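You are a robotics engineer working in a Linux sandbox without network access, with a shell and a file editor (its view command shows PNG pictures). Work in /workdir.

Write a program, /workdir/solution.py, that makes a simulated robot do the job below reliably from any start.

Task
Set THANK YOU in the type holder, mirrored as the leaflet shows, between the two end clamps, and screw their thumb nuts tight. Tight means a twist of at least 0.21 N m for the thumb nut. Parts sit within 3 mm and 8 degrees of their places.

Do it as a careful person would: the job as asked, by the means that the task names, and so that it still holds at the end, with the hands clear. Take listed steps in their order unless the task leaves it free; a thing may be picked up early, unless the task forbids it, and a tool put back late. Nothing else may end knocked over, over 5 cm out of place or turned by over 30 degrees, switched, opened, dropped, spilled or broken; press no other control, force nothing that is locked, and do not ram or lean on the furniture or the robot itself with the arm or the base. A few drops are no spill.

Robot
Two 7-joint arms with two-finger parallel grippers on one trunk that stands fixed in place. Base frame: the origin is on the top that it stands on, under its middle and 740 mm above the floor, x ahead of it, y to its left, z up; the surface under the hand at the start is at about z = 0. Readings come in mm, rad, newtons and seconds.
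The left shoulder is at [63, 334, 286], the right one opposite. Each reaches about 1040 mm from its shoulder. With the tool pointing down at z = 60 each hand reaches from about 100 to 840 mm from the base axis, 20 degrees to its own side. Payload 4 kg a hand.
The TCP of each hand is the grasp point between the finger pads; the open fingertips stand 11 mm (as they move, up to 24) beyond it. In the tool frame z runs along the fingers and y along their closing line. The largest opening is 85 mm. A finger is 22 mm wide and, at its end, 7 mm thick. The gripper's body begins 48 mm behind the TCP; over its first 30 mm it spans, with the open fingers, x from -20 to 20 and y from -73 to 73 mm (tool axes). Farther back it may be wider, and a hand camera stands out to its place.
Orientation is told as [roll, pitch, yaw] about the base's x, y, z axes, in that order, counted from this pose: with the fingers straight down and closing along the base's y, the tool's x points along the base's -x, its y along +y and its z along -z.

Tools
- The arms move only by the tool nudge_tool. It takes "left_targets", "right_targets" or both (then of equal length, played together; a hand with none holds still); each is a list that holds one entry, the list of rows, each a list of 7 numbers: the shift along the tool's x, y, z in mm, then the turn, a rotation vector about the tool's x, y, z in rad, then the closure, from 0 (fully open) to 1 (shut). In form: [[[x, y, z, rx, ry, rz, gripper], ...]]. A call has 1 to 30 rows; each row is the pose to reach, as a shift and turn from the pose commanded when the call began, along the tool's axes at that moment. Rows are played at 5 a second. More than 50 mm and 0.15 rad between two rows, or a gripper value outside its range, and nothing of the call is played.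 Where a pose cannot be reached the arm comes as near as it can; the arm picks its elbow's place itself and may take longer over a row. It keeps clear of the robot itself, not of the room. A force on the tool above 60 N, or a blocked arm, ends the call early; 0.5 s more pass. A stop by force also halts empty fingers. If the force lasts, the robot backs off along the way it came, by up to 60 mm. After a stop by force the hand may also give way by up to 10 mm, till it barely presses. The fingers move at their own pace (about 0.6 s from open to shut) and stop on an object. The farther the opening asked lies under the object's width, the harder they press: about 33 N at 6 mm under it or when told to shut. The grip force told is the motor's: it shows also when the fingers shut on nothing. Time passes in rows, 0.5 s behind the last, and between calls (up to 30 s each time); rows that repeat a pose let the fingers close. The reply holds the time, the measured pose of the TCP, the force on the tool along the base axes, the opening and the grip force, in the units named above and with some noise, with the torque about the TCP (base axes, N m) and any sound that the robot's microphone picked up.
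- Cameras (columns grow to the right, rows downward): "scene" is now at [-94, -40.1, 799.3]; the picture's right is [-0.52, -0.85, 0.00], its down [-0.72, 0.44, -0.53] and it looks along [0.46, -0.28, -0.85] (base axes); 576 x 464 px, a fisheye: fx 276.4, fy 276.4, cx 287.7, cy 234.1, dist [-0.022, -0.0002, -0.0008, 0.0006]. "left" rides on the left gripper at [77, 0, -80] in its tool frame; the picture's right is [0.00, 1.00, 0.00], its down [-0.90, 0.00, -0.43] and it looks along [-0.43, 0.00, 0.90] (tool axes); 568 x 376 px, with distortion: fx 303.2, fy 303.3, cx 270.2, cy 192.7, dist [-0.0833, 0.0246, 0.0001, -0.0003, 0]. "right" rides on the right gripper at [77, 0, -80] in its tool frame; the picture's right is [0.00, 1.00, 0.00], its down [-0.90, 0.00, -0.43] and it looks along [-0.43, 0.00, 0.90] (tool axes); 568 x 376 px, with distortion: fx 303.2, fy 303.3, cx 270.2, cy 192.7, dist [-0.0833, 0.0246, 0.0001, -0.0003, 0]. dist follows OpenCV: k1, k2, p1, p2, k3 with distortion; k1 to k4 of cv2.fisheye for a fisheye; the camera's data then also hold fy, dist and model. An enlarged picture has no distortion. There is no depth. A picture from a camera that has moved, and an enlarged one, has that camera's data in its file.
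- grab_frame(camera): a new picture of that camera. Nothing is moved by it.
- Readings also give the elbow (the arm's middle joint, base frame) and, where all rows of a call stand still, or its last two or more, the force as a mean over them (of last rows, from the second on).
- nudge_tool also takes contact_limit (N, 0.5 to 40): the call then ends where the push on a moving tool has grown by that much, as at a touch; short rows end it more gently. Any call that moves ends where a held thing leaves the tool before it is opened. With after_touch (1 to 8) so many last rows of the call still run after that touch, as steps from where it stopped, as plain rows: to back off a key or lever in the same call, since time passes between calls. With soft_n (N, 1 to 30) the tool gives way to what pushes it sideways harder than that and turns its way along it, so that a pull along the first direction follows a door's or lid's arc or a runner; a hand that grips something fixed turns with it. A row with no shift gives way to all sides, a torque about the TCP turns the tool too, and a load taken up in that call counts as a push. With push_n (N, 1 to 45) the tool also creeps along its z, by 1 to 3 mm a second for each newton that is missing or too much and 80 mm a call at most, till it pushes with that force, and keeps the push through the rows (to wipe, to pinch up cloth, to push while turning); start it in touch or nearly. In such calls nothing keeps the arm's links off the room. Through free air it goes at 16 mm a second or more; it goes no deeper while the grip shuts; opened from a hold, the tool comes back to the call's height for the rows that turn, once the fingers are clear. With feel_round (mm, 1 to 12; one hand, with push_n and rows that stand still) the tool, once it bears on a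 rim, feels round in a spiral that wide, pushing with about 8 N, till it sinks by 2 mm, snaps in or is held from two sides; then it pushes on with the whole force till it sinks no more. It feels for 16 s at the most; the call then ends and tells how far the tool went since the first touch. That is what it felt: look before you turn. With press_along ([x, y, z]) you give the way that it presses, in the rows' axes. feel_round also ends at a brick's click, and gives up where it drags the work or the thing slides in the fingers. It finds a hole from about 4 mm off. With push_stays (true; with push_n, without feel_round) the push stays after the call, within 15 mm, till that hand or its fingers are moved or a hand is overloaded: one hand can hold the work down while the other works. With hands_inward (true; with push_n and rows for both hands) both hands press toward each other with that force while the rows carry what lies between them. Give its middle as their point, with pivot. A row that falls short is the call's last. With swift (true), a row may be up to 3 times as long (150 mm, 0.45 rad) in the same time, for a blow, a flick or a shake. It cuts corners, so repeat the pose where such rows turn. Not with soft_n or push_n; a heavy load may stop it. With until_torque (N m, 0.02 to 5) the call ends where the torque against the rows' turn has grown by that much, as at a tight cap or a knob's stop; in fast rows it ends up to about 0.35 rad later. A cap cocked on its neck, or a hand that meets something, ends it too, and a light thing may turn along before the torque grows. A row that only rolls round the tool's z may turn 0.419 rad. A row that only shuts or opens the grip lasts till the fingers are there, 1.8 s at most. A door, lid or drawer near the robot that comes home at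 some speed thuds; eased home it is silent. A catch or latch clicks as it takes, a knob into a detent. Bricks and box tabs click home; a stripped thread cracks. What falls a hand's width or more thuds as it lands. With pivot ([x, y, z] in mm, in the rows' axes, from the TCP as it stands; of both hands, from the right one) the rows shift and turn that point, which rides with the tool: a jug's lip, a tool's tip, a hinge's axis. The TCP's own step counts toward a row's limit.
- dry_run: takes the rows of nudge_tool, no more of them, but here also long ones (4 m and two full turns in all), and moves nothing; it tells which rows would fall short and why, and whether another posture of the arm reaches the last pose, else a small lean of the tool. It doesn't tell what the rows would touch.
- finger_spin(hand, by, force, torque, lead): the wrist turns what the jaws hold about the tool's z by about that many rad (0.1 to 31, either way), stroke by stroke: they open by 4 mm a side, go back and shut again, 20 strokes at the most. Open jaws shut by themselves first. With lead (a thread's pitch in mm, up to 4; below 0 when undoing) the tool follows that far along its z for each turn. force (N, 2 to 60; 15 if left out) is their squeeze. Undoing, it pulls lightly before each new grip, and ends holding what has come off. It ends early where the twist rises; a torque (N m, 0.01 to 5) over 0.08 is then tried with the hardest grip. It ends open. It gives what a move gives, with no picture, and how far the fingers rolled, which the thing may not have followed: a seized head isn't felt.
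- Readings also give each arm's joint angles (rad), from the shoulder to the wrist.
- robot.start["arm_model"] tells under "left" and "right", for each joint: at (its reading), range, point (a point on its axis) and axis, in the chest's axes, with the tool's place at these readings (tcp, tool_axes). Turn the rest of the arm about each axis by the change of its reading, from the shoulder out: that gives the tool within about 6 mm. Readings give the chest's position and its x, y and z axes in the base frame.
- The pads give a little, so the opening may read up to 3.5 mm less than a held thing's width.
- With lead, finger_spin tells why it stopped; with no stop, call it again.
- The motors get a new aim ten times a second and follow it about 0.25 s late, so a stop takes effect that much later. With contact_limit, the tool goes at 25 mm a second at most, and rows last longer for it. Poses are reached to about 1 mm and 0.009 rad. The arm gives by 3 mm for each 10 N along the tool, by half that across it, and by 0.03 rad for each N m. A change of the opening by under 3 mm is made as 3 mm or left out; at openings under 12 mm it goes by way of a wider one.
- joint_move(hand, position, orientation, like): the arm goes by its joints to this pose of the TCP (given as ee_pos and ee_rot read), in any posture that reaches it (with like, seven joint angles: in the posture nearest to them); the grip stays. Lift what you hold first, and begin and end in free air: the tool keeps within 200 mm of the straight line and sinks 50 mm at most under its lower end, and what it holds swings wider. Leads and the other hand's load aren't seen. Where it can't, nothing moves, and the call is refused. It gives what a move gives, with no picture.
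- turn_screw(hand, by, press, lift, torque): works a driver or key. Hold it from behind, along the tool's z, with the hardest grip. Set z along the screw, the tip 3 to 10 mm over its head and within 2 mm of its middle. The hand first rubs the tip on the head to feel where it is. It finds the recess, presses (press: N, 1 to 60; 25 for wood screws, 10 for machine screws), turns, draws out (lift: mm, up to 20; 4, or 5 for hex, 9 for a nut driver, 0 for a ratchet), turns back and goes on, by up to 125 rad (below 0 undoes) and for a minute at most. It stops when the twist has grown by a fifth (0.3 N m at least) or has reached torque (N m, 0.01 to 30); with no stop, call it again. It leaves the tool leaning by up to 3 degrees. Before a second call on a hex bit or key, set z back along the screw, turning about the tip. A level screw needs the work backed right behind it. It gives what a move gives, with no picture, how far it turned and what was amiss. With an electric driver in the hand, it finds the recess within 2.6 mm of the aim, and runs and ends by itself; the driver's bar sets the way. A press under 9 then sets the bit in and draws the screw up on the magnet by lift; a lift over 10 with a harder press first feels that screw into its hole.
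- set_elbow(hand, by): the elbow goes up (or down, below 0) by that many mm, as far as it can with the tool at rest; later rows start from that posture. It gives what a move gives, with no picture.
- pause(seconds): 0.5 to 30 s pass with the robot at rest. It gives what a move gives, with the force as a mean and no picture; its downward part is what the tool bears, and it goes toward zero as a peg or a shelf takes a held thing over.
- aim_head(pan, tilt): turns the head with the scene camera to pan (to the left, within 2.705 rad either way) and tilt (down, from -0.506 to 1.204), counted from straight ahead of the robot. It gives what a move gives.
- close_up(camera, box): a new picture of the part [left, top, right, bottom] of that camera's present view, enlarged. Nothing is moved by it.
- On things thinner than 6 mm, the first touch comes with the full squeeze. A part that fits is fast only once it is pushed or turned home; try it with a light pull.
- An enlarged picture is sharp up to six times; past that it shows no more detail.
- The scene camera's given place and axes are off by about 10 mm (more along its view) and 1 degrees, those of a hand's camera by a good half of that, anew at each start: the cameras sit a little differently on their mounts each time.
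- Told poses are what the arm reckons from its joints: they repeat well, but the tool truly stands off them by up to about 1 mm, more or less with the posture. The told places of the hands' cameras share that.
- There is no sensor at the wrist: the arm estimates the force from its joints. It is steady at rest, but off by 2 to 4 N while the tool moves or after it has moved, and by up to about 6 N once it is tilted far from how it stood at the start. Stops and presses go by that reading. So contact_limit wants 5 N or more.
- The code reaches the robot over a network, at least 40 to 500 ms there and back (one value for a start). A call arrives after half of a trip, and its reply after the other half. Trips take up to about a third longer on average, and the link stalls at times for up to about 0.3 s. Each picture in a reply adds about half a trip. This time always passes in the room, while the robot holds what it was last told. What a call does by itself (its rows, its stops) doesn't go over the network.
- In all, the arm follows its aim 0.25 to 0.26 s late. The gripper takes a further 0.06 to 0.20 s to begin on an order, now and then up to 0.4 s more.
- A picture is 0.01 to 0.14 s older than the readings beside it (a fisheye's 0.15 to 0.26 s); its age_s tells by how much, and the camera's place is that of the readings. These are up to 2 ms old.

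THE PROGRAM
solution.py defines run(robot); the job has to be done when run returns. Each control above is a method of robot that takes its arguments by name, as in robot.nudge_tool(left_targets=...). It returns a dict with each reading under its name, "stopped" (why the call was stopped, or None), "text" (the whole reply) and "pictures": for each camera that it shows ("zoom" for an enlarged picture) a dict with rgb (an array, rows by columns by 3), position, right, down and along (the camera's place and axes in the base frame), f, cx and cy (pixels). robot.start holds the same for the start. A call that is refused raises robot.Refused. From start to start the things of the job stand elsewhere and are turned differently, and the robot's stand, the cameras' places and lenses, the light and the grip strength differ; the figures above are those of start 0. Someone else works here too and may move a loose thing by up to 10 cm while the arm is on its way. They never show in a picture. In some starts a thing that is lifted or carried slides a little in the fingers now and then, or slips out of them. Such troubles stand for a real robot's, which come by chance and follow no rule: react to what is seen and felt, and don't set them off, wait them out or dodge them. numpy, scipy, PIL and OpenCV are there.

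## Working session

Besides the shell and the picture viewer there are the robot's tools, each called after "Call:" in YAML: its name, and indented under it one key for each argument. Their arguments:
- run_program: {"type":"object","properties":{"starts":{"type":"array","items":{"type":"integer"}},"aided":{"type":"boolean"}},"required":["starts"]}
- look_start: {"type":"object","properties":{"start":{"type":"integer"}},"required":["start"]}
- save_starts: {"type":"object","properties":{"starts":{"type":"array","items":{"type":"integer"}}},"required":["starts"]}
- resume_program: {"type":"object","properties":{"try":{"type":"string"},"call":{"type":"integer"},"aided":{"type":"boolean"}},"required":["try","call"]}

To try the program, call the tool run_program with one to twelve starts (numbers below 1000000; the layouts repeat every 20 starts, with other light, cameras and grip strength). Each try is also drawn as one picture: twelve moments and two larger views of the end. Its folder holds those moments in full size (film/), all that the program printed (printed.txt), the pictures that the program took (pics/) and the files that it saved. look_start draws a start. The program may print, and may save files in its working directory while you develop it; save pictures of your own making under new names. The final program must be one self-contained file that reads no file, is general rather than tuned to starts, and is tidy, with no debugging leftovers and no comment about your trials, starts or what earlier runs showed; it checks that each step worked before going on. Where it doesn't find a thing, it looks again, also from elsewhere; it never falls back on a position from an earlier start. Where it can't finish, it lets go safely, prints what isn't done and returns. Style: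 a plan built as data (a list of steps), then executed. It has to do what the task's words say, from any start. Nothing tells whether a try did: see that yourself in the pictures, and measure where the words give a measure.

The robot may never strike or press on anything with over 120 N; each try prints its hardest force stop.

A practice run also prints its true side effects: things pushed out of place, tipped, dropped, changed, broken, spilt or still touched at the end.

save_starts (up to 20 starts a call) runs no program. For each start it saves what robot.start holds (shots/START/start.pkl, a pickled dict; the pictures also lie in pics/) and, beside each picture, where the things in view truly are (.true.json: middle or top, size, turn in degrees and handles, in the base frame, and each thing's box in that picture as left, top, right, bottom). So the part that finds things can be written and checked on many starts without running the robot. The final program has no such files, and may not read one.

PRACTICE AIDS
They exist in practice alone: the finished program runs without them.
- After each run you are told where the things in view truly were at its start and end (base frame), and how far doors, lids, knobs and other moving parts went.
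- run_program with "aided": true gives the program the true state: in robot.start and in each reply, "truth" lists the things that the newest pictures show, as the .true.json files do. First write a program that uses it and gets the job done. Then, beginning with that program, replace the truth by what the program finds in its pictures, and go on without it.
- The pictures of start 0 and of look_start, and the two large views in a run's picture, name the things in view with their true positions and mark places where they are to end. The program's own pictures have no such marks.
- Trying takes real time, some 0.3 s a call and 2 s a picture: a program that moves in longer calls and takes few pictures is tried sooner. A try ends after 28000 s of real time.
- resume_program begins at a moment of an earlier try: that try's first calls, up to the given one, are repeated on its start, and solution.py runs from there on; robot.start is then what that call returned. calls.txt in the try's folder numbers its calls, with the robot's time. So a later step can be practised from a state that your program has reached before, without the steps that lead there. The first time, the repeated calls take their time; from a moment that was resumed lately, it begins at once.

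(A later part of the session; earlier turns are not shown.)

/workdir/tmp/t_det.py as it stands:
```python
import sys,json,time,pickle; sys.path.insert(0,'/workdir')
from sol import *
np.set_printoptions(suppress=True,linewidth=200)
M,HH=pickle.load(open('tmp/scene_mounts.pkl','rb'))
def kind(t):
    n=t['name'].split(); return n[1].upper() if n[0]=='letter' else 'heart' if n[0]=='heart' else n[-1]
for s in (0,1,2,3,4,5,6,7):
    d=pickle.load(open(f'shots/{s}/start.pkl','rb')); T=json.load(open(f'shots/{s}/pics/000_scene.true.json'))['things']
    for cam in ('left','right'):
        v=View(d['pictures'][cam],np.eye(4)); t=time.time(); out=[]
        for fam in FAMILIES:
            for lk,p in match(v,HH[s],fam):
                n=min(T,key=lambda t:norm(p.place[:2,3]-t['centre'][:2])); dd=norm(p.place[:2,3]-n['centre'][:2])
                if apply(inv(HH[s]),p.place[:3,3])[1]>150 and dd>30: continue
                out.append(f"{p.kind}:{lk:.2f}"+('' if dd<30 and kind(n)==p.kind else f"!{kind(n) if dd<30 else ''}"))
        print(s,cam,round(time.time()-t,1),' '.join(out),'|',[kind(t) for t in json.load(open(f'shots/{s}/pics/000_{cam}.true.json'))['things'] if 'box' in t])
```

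View /workdir/start0/pics/000_scene.png

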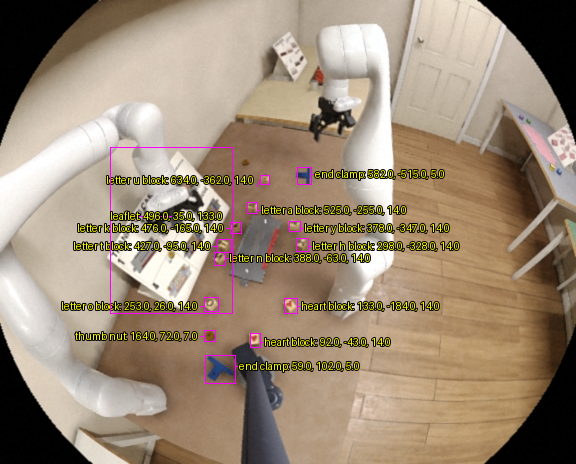

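```bash
cd /workdir; cat src/a_head.py src/b_vision.py src/c_arm.py > sol.py; python3 - <<'E'
import pickle,json,numpy as np
np.set_printoptions(suppress=True,linewidth=200,precision=2)
d=pickle.load(open('shots/0/start.pkl','rb'))
print([k for k in d]); 
for h in ('left','right'):
    print({k:np.array(v).round(2).tolist() for k,v in d['arm_model'][h].items()})
for s in range(20):
    if s==15: continue
    d=pickle.load(open(f'shots/{s}/start.pkl','rb'))
    print(s,d['left_ee_pos'],d['right_ee_pos'],d['left_ee_rot'],d['left_joint angles'],d['right_joint angles'])
L=pickle.load(open('runs/012_start1/log7.pkl','rb')); print(L[0]['read'].keys(), [ (k,type(v)) for k,v in L[0]['pic'].items()])
E
python3 tmp/t_scene.py; python3 tmp/t_det.py
```

```text
['stopped', 'text', 't', 'left_ee_pos', 'left_ee_rot', 'left_force', 'left_wrist_torque', 'left_width', 'left_gripper_force', 'left_joint angles', 'left_elbow', 'right_ee_pos', 'right_ee_rot', 'right_force', 'right_wrist_torque', 'right_width', 'right_gripper_force', 'right_joint angles', 'right_elbow', 'chest position', 'chest axes', 'head pan, tilt', 'pictures', 'arm_model']
0 [-6.45   3.425 -3.828  0.031  0.001 -0.018] [ 374.57 -195.37   -0.79] leaf err [ 3.15  8.77 -0.01] 0.73 wall [400.     0.02] 0.29
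1 [ -0.238   1.49  -18.285   0.009  -0.005  -0.01 ] [ 325.35 -147.84   -1.56] leaf err [0.48 9.26 0.03] 0.89 wall [400.    -0.02] 0.37
2 [ 4.013 -2.16   2.634  0.    -0.    -0.   ] [ 325.51 -145.08   -1.57] leaf err [-1.4   8.62  0.  ] 0.9 wall [396.   0.] 0.38
3 [ 5.34  12.103 -1.964  0.002  0.007 -0.002] [324.55 253.64  -1.57] leaf err [-4.33  9.59  0.02] 0.69 wall [400.  -0.] 0.4
4 [  0.408  -3.114 -10.657   0.01   -0.006  -0.018] [ 406.19 -226.88   -0.79] leaf err [ 2.99  6.64 -0.  ] 0.68 wall [400.   0.] 0.43
5 [ 1.819 -3.383  3.278 -0.013 -0.015  0.011] [334.6  159.98  -2.36] leaf err [-4.74  4.03  0.  ] 0.67 wall [396.   0.] 0.36
6 [  4.395   2.603 -17.747   0.009  -0.003  -0.012] [ 335.19 -156.33   -0.78] leaf err [ 1.33  8.43 -0.01] 0.66 wall [400.    -0.02] 0.27
7 [ 1.393 -4.997  5.574 -0.016 -0.012  0.012] [407.48 233.1   -2.36] leaf err [-7.65  5.24  0.01] 0.63 wall [400.  -0.] 0.31
8 [-7.245 -4.42  23.745  0.015  0.001 -0.017] [264.8  -85.49  -0.78] leaf err [1.69 7.38 0.01] 0.78 wall [404.    -0.02] 0.23
9 [ -0.335   7.768 -12.231  -0.001   0.     -0.002] [ 332.83 -224.45   -0.78] leaf err [ 4.49  9.56 -0.01] 0.7 wall [396.    -0.02] 0.33
10 [-4.994 -2.673 -0.098 -0.004 -0.004  0.004] [ 406.79 -227.21   -0.78] leaf err [-0.82  7.   -0.02] 0.72 wall [396.    -0.02] 0.42
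11 [ 6.986 -2.131 -0.001  0.004 -0.006 -0.009] [ 325.42 -246.39   -1.57] leaf err [-4.38  6.85 -0.03] 0.91 wall [400.   0.] 0.36
12 [-4.976  3.543 23.742 -0.023 -0.007  0.005] [407.2  232.54  -2.36] leaf err [ 5.79  6.64 -0.  ] 0.66 wall [400.   0.] 0.31
13 [-8.283 -0.525  0.033  0.004 -0.007  0.001] [ 405.43 -226.5    -0.78] leaf err [10.93  5.66  0.02] 0.69 wall [396.  -0.] 0.39
14 [-1.688 -1.767  4.852 -0.006 -0.007  0.004] [ 405.14 -224.58   -0.78] leaf err [8.92 8.31 0.01] 0.71 wall [396.   0.] 0.42
16 [-5.091 -5.082 -5.651 -0.013 -0.02   0.022] [195.21 -86.55  -0.79] leaf err [ 0.96  5.48 -0.01] 0.83 wall [400.   0.] 0.28
17 [ 11.997  -4.599 -12.149   0.008   0.008   0.014] [ 337.5  -158.84   -0.78] leaf err [-0.43  6.46 -0.01] 0.79 wall [396.  -0.] 0.3
18 [ 2.635  1.194  5.588 -0.015 -0.013  0.01 ] [ 338.5  -160.64   -0.78] leaf err [ 3.    5.79 -0.01] 0.75 wall [396.   0.] 0.3
19 [-4.95   5.942  9.703 -0.018 -0.026 -0.025] [ 275.94 -199.91   -1.57] leaf err [ 0.64  9.94 -0.  ] 0.91 wall [404.  -0.] 0.41
0 left 2.7 T:0.94 K:0.92 N:0.91 A:0.89 U:0.87 | ['T', 'H', 'A', 'N', 'K', 'Y', 'O', 'U', 'leaflet']
0 right 1.8 Y:0.90 A:0.89 clamp:0.95 nut:0.83 | ['A', 'K', 'Y', 'U', 'clamp', 'nut', 'leaflet']
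1 left 1.8 heart:0.96 nut:0.93 | ['H', 'N', 'heart', 'nut', 'leaflet']
1 right 1.3 Y:0.94 T:0.92 nut:0.98 | ['T', 'Y', 'nut', 'leaflet']
2 left 1.4 O:0.88 | ['H', 'O', 'heart', 'leaflet']
2 right 2.0 U:0.91 H:0.90 Y:0.87 nut:0.93 | ['H', 'Y', 'O', 'U', 'nut', 'leaflet']
3 left 1.0 heart:0.97 nut:0.97 | ['heart', 'Y', 'nut', 'leaflet']
3 right 2.4 T:0.88 Y:0.87 U:0.85 clamp:0.93 nut:0.96 | ['T', 'A', 'K', 'Y', 'U', 'heart', 'clamp', 'nut', 'leaflet']
4 left 2.3 U:0.93 H:0.90 nut:0.75 | ['H', 'A', 'N', 'U', 'nut', 'leaflet']
4 right 3.5 Y:0.95 U:0.95 H:0.92 A:0.91 O:0.91 T:0.91 N:0.90 K:0.89 clamp:0.93 nut:0.77 | ['T', 'H', 'A', 'N', 'K', 'Y', 'O', 'U', 'clamp', 'nut', 'leaflet']
5 left 2.8 O:0.93 N:0.89 H:0.89 heart:0.98 heart:0.97 clamp:0.94 nut:0.81 | ['H', 'N', 'heart', 'O', 'U', 'heart', 'clamp', 'nut', 'leaflet']
5 right 3.9 U:0.93 O:0.92 A:0.90 T:0.90 N:0.87 heart:0.99 heart:0.97 nut:0.72 | ['T', 'H', 'A', 'N', 'heart', 'O', 'U', 'heart', 'clamp', 'nut', 'leaflet']
6 left 1.6 N:0.84 | ['A', 'N', 'U', 'leaflet']
6 right 2.3 A:0.94 T:0.91 U:0.88 N:0.88 Y:0.87 clamp:0.92 nut:0.96 | ['T', 'A', 'N', 'Y', 'U', 'clamp', 'nut', 'leaflet']
7 left 3.1 N:0.92 H:0.90 K:0.89 O:0.89 T:0.87 heart:0.93 heart:0.92 clamp:0.94 nut:0.90 | ['T', 'H', 'N', 'K', 'heart', 'O', 'heart', 'clamp', 'nut', 'leaflet']
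7 right 3.1 K:0.90 H:0.88 O:0.87 heart:0.98 nut:0.92 nut:0.71 | ['T', 'H', 'A', 'K', 'heart', 'O', 'heart', 'nut', 'nut', 'leaflet']Traceback (most recent call last):
  File "<stdin>", line 6, in <module>
numpy._core._exceptions._UFuncOutputCastingError: Cannot cast ufunc 'multiply' output from dtype('float64') to dtype('bool') with casting rule 'same_kind'
```

```bash
cd /workdir; cat runs/012_start1/calls.txt | head -20; ls runs/012_start1; grep -l "fall short" runs/*/printed.txt | head; grep -h -A3 "fall short" runs/*/printed.txt | cut -c1-500 | head -20
```

```text
1 3.5 s nudge_tool
2 5.7 s nudge_tool
3 6.0 s grab_frame
4 7.2 s nudge_tool
5 9.2 s nudge_tool
6 9.4 s grab_frame
7 11.4 s nudge_tool
8 12.5 s nudge_tool
9 12.7 s grab_frame
10 13.0 s close_up
11 15.2 s nudge_tool
12 16.1 s nudge_tool
13 16.3 s grab_frame
14 16.6 s close_up
15 18.5 s nudge_tool
16 18.7 s close_up
17 20.1 s nudge_tool
18 20.9 s nudge_tool
19 21.2 s grab_frame
20 24.4 s nudge_tool
calls.txt
film
film.png
log7.pkl
pics
printed.txt
solution.py
runs/004_start1/printed.txt
runs/007_start1/printed.txt
{'stopped': None, 'text': 'right hand would fall short: row 2, 3, 4 (row 2: joint 4 at its end (1 is at the shoulder); short by 37.0 mm and 0.0 rad; no clear posture reaches the last pose from here)', 'right hand would fall short': 'row 2, 3, 4 (row 2: joint 4 at its end (1 is at the shoulder); short by 37.0 mm and 0.0 rad; no clear posture reaches the last pose from here)', 'pictures': {}} 1.2586092948913574
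{'stopped': None, 'text': 'every row is in reach', 'every row is in reach': '', 'pictures': {}} 0.27233457565307617
{'stopped': None, 'text': 'every row is in reach', 'every row is in reach': '', 'pictures': {}} 0.32787322998046875
{'stopped': None, 'text': 'right hand would fall short: row 2 (row 2: joint 6, 7 at its end (1 is at the shoulder); short by 2.0 mm and 0.593 rad; another posture of the arm reaches the last pose)', 'right hand would fall short': 'row 2 (row 2: joint 6, 7 at its end (1 is at the shoulder); short by 2.0 mm and 0.593 rad; another posture of the arm reaches the last pose)', 'pictures': {}} 0.6488053798675537
go right [ 340 -170  170] [0 0 0] -> [339.2, -170.1, 170.8] [0.002, 0.002, -0.001] F [0.6, -0.5, -1.0] w 85.1 None [] t 4.2 1.8
go right [ 340 -170  170] [0 0 0] -> [340.4, -169.7, 170.2] [0.005, 0.0, -0.002] F [-1.7, 1.5, -1.6] w 85.1 None [] t 5.1 0.8
2.961697578430176
--
right [[150, 0, 100], [150, 200, 100]] 0 right hand would fall short: row 1, 2 (row 1: the arm would meet the robot's body; short by 108.0 mm and 0.0 rad; another posture of the arm reaches the last pose)
right [[300, 0, 100], [300, 200, 100]] 0 right hand would fall short: row 2 (row 2: joint 6, 7 at its end (1 is at the shoulder); short by 133.0 mm and 0.0 rad; another posture of the arm reaches the last pose)
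right [[450, 0, 100], [450, 200, 100]] 0 right hand would fall short: row 2 (row 2: joint 7 at its end (1 is at the shoulder); short by 141.0 mm and 0.0 rad; another posture of the arm reaches the last pose)
go right [350 150 150] [0 0 0] -> [350.0, 69.8, 150.6] [0.005, 0.002, 0.008] F [-0.1, -1.4, 0.2] w 85.1 None [] t 9.2 3.2
t: 9.2
left_ee_pos: [399.1, 600.4, 339.7]
```

```bash
cd /workdir; python3 - <<'E'
import pickle,json,numpy as np
np.set_printoptions(suppress=True,linewidth=200,precision=2)
d=pickle.load(open('shots/0/start.pkl','rb'))
for h in ('left','right'):
    print(d['arm_model'][h])
for s in range(20):
    if s==15: continue
    d=pickle.load(open(f'shots/{s}/start.pkl','rb'))
    print(s,d['left_ee_pos'],d['right_ee_pos'],d['left_ee_rot'],d['left_joint angles'],d['right_joint angles'])
L=pickle.load(open('runs/012_start1/log7.pkl','rb')); print(L[0]['read'].keys(), [ (k,type(v)) for k,v in L[0]['pic'].items()])
E
grep -h -i "reach\b" runs/*/printed.txt | grep -v "fall short" | grep -v "every row" | cut -c1-300 | head; grep -A24 "go right \[350 150 150\]" runs/*/printed.txt | cut -c1-300
```

```text
{'at': [0.66305, 0.40335, -0.21642, 1.48074, 0.08919, 1.26571, 2.25252], 'range': [[-3.05433, 3.05433], [-2.19911, 2.19911], [-3.05433, 3.05433], [0.03491, 2.53073], [-3.05433, 3.05433], [-2.04204, 2.04204], [-3.05433, 3.05433]], 'point': [[60.0, 330.0, -128.3], [63.3, 334.2, 0.0], [132.3, 288.4, 193.5], [192.5, 233.5, 387.6], [313.0, 74.9, 325.8], [376.6, -3.7, 294.1], [376.7, -3.9, 126.6]], 'axis': [[0.0, 0.0, -1.0], [0.6156, 0.7881, 0.0], [0.3093, -0.2416, 0.9198], [0.7568, 0.6481, -0.0843], [0.6012, -0.741, -0.2991], [0.7767, 0.6299, 0.0007], [0.0013, -0.0006, -1.0]], 'slides': [False, False, False, False, False, False, False], 'tcp': [376.9, -4.0, -15.4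], 'tool_axes': [[-1.0, 0.0002, -0.0013], [0.0002, 1.0, -0.0006], [0.0013, -0.0006, -1.0]]}
{'at': [-0.01518, 0.39218, 0.63774, 1.50552, -0.23754, 1.32174, -2.46685], 'range': [[-3.05433, 3.05433], [-2.19911, 2.19911], [-3.05433, 3.05433], [0.03491, 2.53073], [-3.05433, 3.05433], [-2.04204, 2.04204], [-3.05433, 3.05433]], 'point': [[60.0, -330.0, -128.3], [59.9, -335.4, 0.0], [140.2, -343.0, 194.4], [224.2, -339.1, 387.4], [385.5, -460.3, 334.6], [465.7, -524.4, 308.6], [465.9, -524.2, 141.1]], 'axis': [[0.0, 0.0, 1.0], [0.0153, 0.9999, 0.0], [-0.3822, 0.0058, -0.9241], [0.5624, 0.7949, -0.2276], [-0.7566, 0.6058, 0.2462], [0.6251, 0.7805, 0.0004], [-0.0005, -0.0002, 1.0]], 'slides': [False, False, False, False, False, False, False], 'tcp': [466.0, -524.2, -0.9], 'tool_axes': [[-1.0, 0.0005, -0.0005], [0.0005, 1.0, 0.0002], [0.0005, 0.0002, -1.0]]}
0 [377.1, -4.1, 270.2] [466.2, -524.1, 284.8] [0.0, -0.002, 0.0] [0.663, 0.403, -0.216, 1.48, 0.089, 1.265, 2.253] [-0.016, 0.393, 0.637, 1.506, -0.237, 1.321, -2.466]
1 [541.1, 45.6, 345.3] [474.3, -430.4, 255.6] [0.0, 0.0, -0.001] [0.379, 0.651, -0.372, 0.85, 0.223, 1.672, 2.485] [0.337, 0.393, 0.819, 1.653, -0.302, 1.227, -2.595]
2 [536.1, 87.5, 310.6] [427.6, -336.7, 294.4] [0.0, 0.0, -0.002] [0.195, 0.611, -0.553, 1.08, 0.307, 1.525, 2.464] [2.101, -0.731, 1.386, 1.751, 0.717, 1.557, 2.351]
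3 [496.9, 544.4, 258.0] [375.2, 28.0, 353.5] [0.0, 0.0, 0.0] [-0.072, 0.501, 0.625, 1.435, -0.295, 1.302, -2.428] [0.848, 0.396, 0.003, 1.21, -0.002, 1.536, 2.297]
4 [542.5, -32.5, 292.7] [395.2, -436.8, 335.5] [0.0, 0.0, 0.0] [0.644, 0.757, 0.003, 0.778, -0.003, 1.606, 2.501] [0.567, 0.131, 1.014, 1.684, -0.113, 1.388, -2.679]
5 [393.9, 375.3, 318.9] [376.4, -4.9, 332.3] [0.0, -0.002, 0.002] [1.871, -0.653, 1.299, 1.77, 0.627, 1.573, 2.503] [0.778, 0.346, -0.024, 1.353, 0.005, 1.443, 2.337]
6 [537.1, 86.5, 270.5] [479.5, -369.7, 335.6] [0.0, -0.002, 0.002] [0.202, 0.625, -0.515, 1.18, 0.297, 1.408, 2.459] [0.717, 0.438, 1.253, 1.484, -0.414, 1.515, -2.615]
7 [416.5, 453.7, 330.7] [370.0, 66.8, 227.4] [0.0, 0.0, 0.002] [0.284, 0.187, 0.761, 1.621, -0.131, 1.386, -2.651] [0.881, 0.525, -0.038, 1.415, 0.019, 1.201, 2.222]
8 [540.5, 57.5, 340.4] [513.4, -397.1, 250.6] [0.0, 0.0, 0.0] [0.347, 0.632, -0.384, 0.902, 0.223, 1.641, 2.496] [0.548, 0.59, 1.154, 1.562, -0.55, 1.351, -2.477]
9 [372.8, 53.5, 316.4] [363.5, -281.8, 354.3] [-0.002, 0.0, 0.0] [0.593, 0.272, -0.169, 1.513, 0.045, 1.358, 2.375] [2.0, -0.538, 1.206, 1.744, 0.499, 1.606, 2.313]
10 [543.3, 18.1, 282.5] [492.2, -569.3, 264.6] [0.0, 0.0, 0.0] [0.435, 0.695, -0.312, 0.965, 0.199, 1.508, 2.452] [-0.11, 0.518, 0.658, 1.393, -0.318, 1.335, -2.367]
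11 [374.1, -42.9, 276.6] [433.0, -615.6, 247.7] [0.002, 0.0, -0.002] [0.932, 0.449, 0.099, 1.375, -0.044, 1.319, 2.313] [-0.464, 0.433, 0.284, 1.51, -0.126, 1.215, -2.372]
12 [416.5, 626.7, 324.6] [371.0, 62.0, 227.0] [0.0, 0.0, 0.0] [-0.419, 0.38, 0.424, 1.353, -0.155, 1.442, -2.306] [0.88, 0.517, -0.028, 1.428, 0.016, 1.196, 2.232]
13 [543.4, -11.0, 307.4] [380.4, -486.0, 308.5] [0.0, 0.0, 0.002] [0.609, 0.721, -0.009, 0.803, 0.005, 1.618, 2.525] [-0.038, 0.126, 0.478, 1.731, -0.058, 1.297, -2.611]
14 [375.7, 20.9, 268.6] [502.3, -546.1, 302.6] [0.0, 0.0, 0.0] [0.689, 0.356, -0.117, 1.55, 0.044, 1.239, 2.33] [-0.031, 0.501, 0.721, 1.311, -0.325, 1.445, -2.414]
16 [447.3, 107.5, 285.4] [470.7, -272.2, 332.5] [0.0, 0.0, 0.0] [0.124, 0.414, -0.588, 1.482, 0.232, 1.318, 2.41] [-0.649, 0.539, -1.311, 1.459, 0.52, 1.534, 2.499]
17 [452.1, -83.2, 349.2] [452.5, -600.7, 289.4] [0.0, 0.0, 0.0] [0.833, 0.658, 0.058, 0.785, -0.037, 1.698, 2.351] [-0.326, 0.431, 0.436, 1.395, -0.182, 1.356, -2.374]
18 [543.4, 1.0, 298.2] [424.8, -620.9, 264.1] [0.0, 0.0, 0.0] [0.469, 0.719, -0.312, 0.866, 0.204, 1.58, 2.435] [-0.503, 0.412, 0.262, 1.484, -0.11, 1.26, -2.367]
19 [375.3, -22.0, 338.2] [466.0, -587.1, 276.6] [0.0, 0.0, 0.0] [0.82, 0.389, -0.026, 1.269, 0.009, 1.484, 2.297] [-0.267, 0.452, 0.471, 1.412, -0.206, 1.328, -2.396]
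dict_keys(['stopped', 'text', 't', 'left_ee_pos', 'left_ee_rot', 'left_force', 'left_wrist_torque', 'left_width', 'left_gripper_force', 'left_joint angles', 'left_elbow', 'right_ee_pos', 'right_ee_rot', 'right_force', 'right_wrist_torque', 'right_width', 'right_gripper_force', 'right_joint angles', 'right_elbow', 'chest position', 'chest axes', 'head pan, tilt', 'arm_model', "right joints allow a turn about the tool's z of"]) [('position', <class 'numpy.ndarray'>), ('right', <class 'numpy.ndarray'>), ('down', <class 'numpy.ndarray'>), ('along', <class 'numpy.ndarray'>), ('f', <class 'float'>), ('cx', <class 'float'>), ('cy', <class 'float'>), ('fy', <class 'float'>), ('dist', <class 'numpy.ndarray'>), ('model', <class 'str'>), ('age_s', <class 'float'>), ('rgb', <class 'numpy.ndarray'>)]
right hand out of reach, approached as far as the arm can: row 6 (row 6: joint 6, 7 at its end (1 is at the shoulder); short by 38.0 mm and 0.0 rad)
    [-0.258, 0.956, -1.381, 1.237, -0.038, 2.049, -1.208] ['left hand out of reach, approached as far as the arm can: row 2 (row 2: joint 6 at its end (1 is at the shoulder); short by 9.0 mm and 0.052 rad)']
    [1.682, 0.476, 0.274, 2.217, -0.265, 0.478, -2.737] ["right hand out of reach, approached as far as the arm can: row 3 (row 3: the arm would meet the robot's body; short by 13.0 mm and 0.0 rad)"]
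    [1.597, 0.466, 0.031, 2.217, -0.024, 0.456, -1.588] ["right hand out of reach, approached as far as the arm can: row 4 (row 4: the arm would meet the robot's body; short by 19.0 mm and 0.0 rad)"]
    [1.283, 0.49, -0.251, 2.201, 0.265, 0.476, -0.187] ["right hand out of reach, approached as far as the arm can: row 3 (row 3: the arm would meet the robot's body; short by 11.0 mm and 0.0 rad)"]
runs/007_start1/printed.txt:go right [350 150 150] [0 0 0] -> [350.0, 69.8, 150.6] [0.005, 0.002, 0.008] F [-0.1, -1.4, 0.2] w 85.1 None [] t 9.2 3.2
runs/007_start1/printed.txt-t: 9.2
runs/007_start1/printed.txt-left_ee_pos: [399.1, 600.4, 339.7]
runs/007_start1/printed.txt-left_ee_rot: [0.0, -0.002, -0.002]
runs/007_start1/printed.txt-left_force: [-0.6, -1.5, -0.2]
runs/007_start1/printed.txt-left_wrist_torque: [0.08, -0.13, 0.03]
runs/007_start1/printed.txt-left_width: 85.1
runs/007_start1/printed.txt-left_gripper_force: 0.2
runs/007_start1/printed.txt-left_joint angles: [-1.419, 0.812, -1.674, 1.377, 0.831, 1.778, 3.063]
runs/007_start1/printed.txt-left_elbow: [94.1, 629.0, 580.2]
runs/007_start1/printed.txt-right_ee_pos: [350.0, 69.8, 150.6]
runs/007_start1/printed.txt-right_ee_rot: [0.005, 0.002, 0.008]
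runs/007_start1/printed.txt-right_force: [-0.1, -1.4, 0.2]
runs/007_start1/printed.txt-right_wrist_torque: [0.17, -0.11, 0.07]
runs/007_start1/printed.txt-right_width: 85.1
runs/007_start1/printed.txt-right_gripper_force: 0.0
runs/007_start1/printed.txt-right_joint angles: [1.585, 1.473, 2.054, 1.606, -1.447, 2.049, -3.058]
runs/007_start1/printed.txt-right_elbow: [69.0, 89.2, 322.0]
runs/007_start1/printed.txt-right hand out of reach, approached as far as the arm can: row 6 (row 6: joint 6, 7 at its end (1 is at the shoulder); short by 38.0 mm and 0.0 rad)
runs/007_start1/printed.txt-right joints allow a turn about the tool's z of: [0.0, -6.283]
runs/007_start1/printed.txt-chest position: [0.0, 0.0, 285.8]
runs/007_start1/printed.txt-chest axes: [[1.0, 0.0, 0.0], [0.0, 1.0, 0.0], [0.0, 0.0, 1.0]]
runs/007_start1/printed.txt-head pan, tilt: [-0.037, 0.836]
runs/007_start1/printed.txt-go right [350 300 150] [0 0 0] -> [349.0, 71.5, 151.2] [0.005, 0.002, 0.008] F [-0.2, -0.2, 0.8] w 85.1 None [] t 10.1 1.0
runs/007_start1/printed.txt-[1.587, 1.47, 2.053, 1.604, -1.447, 2.049, -3.063]
```

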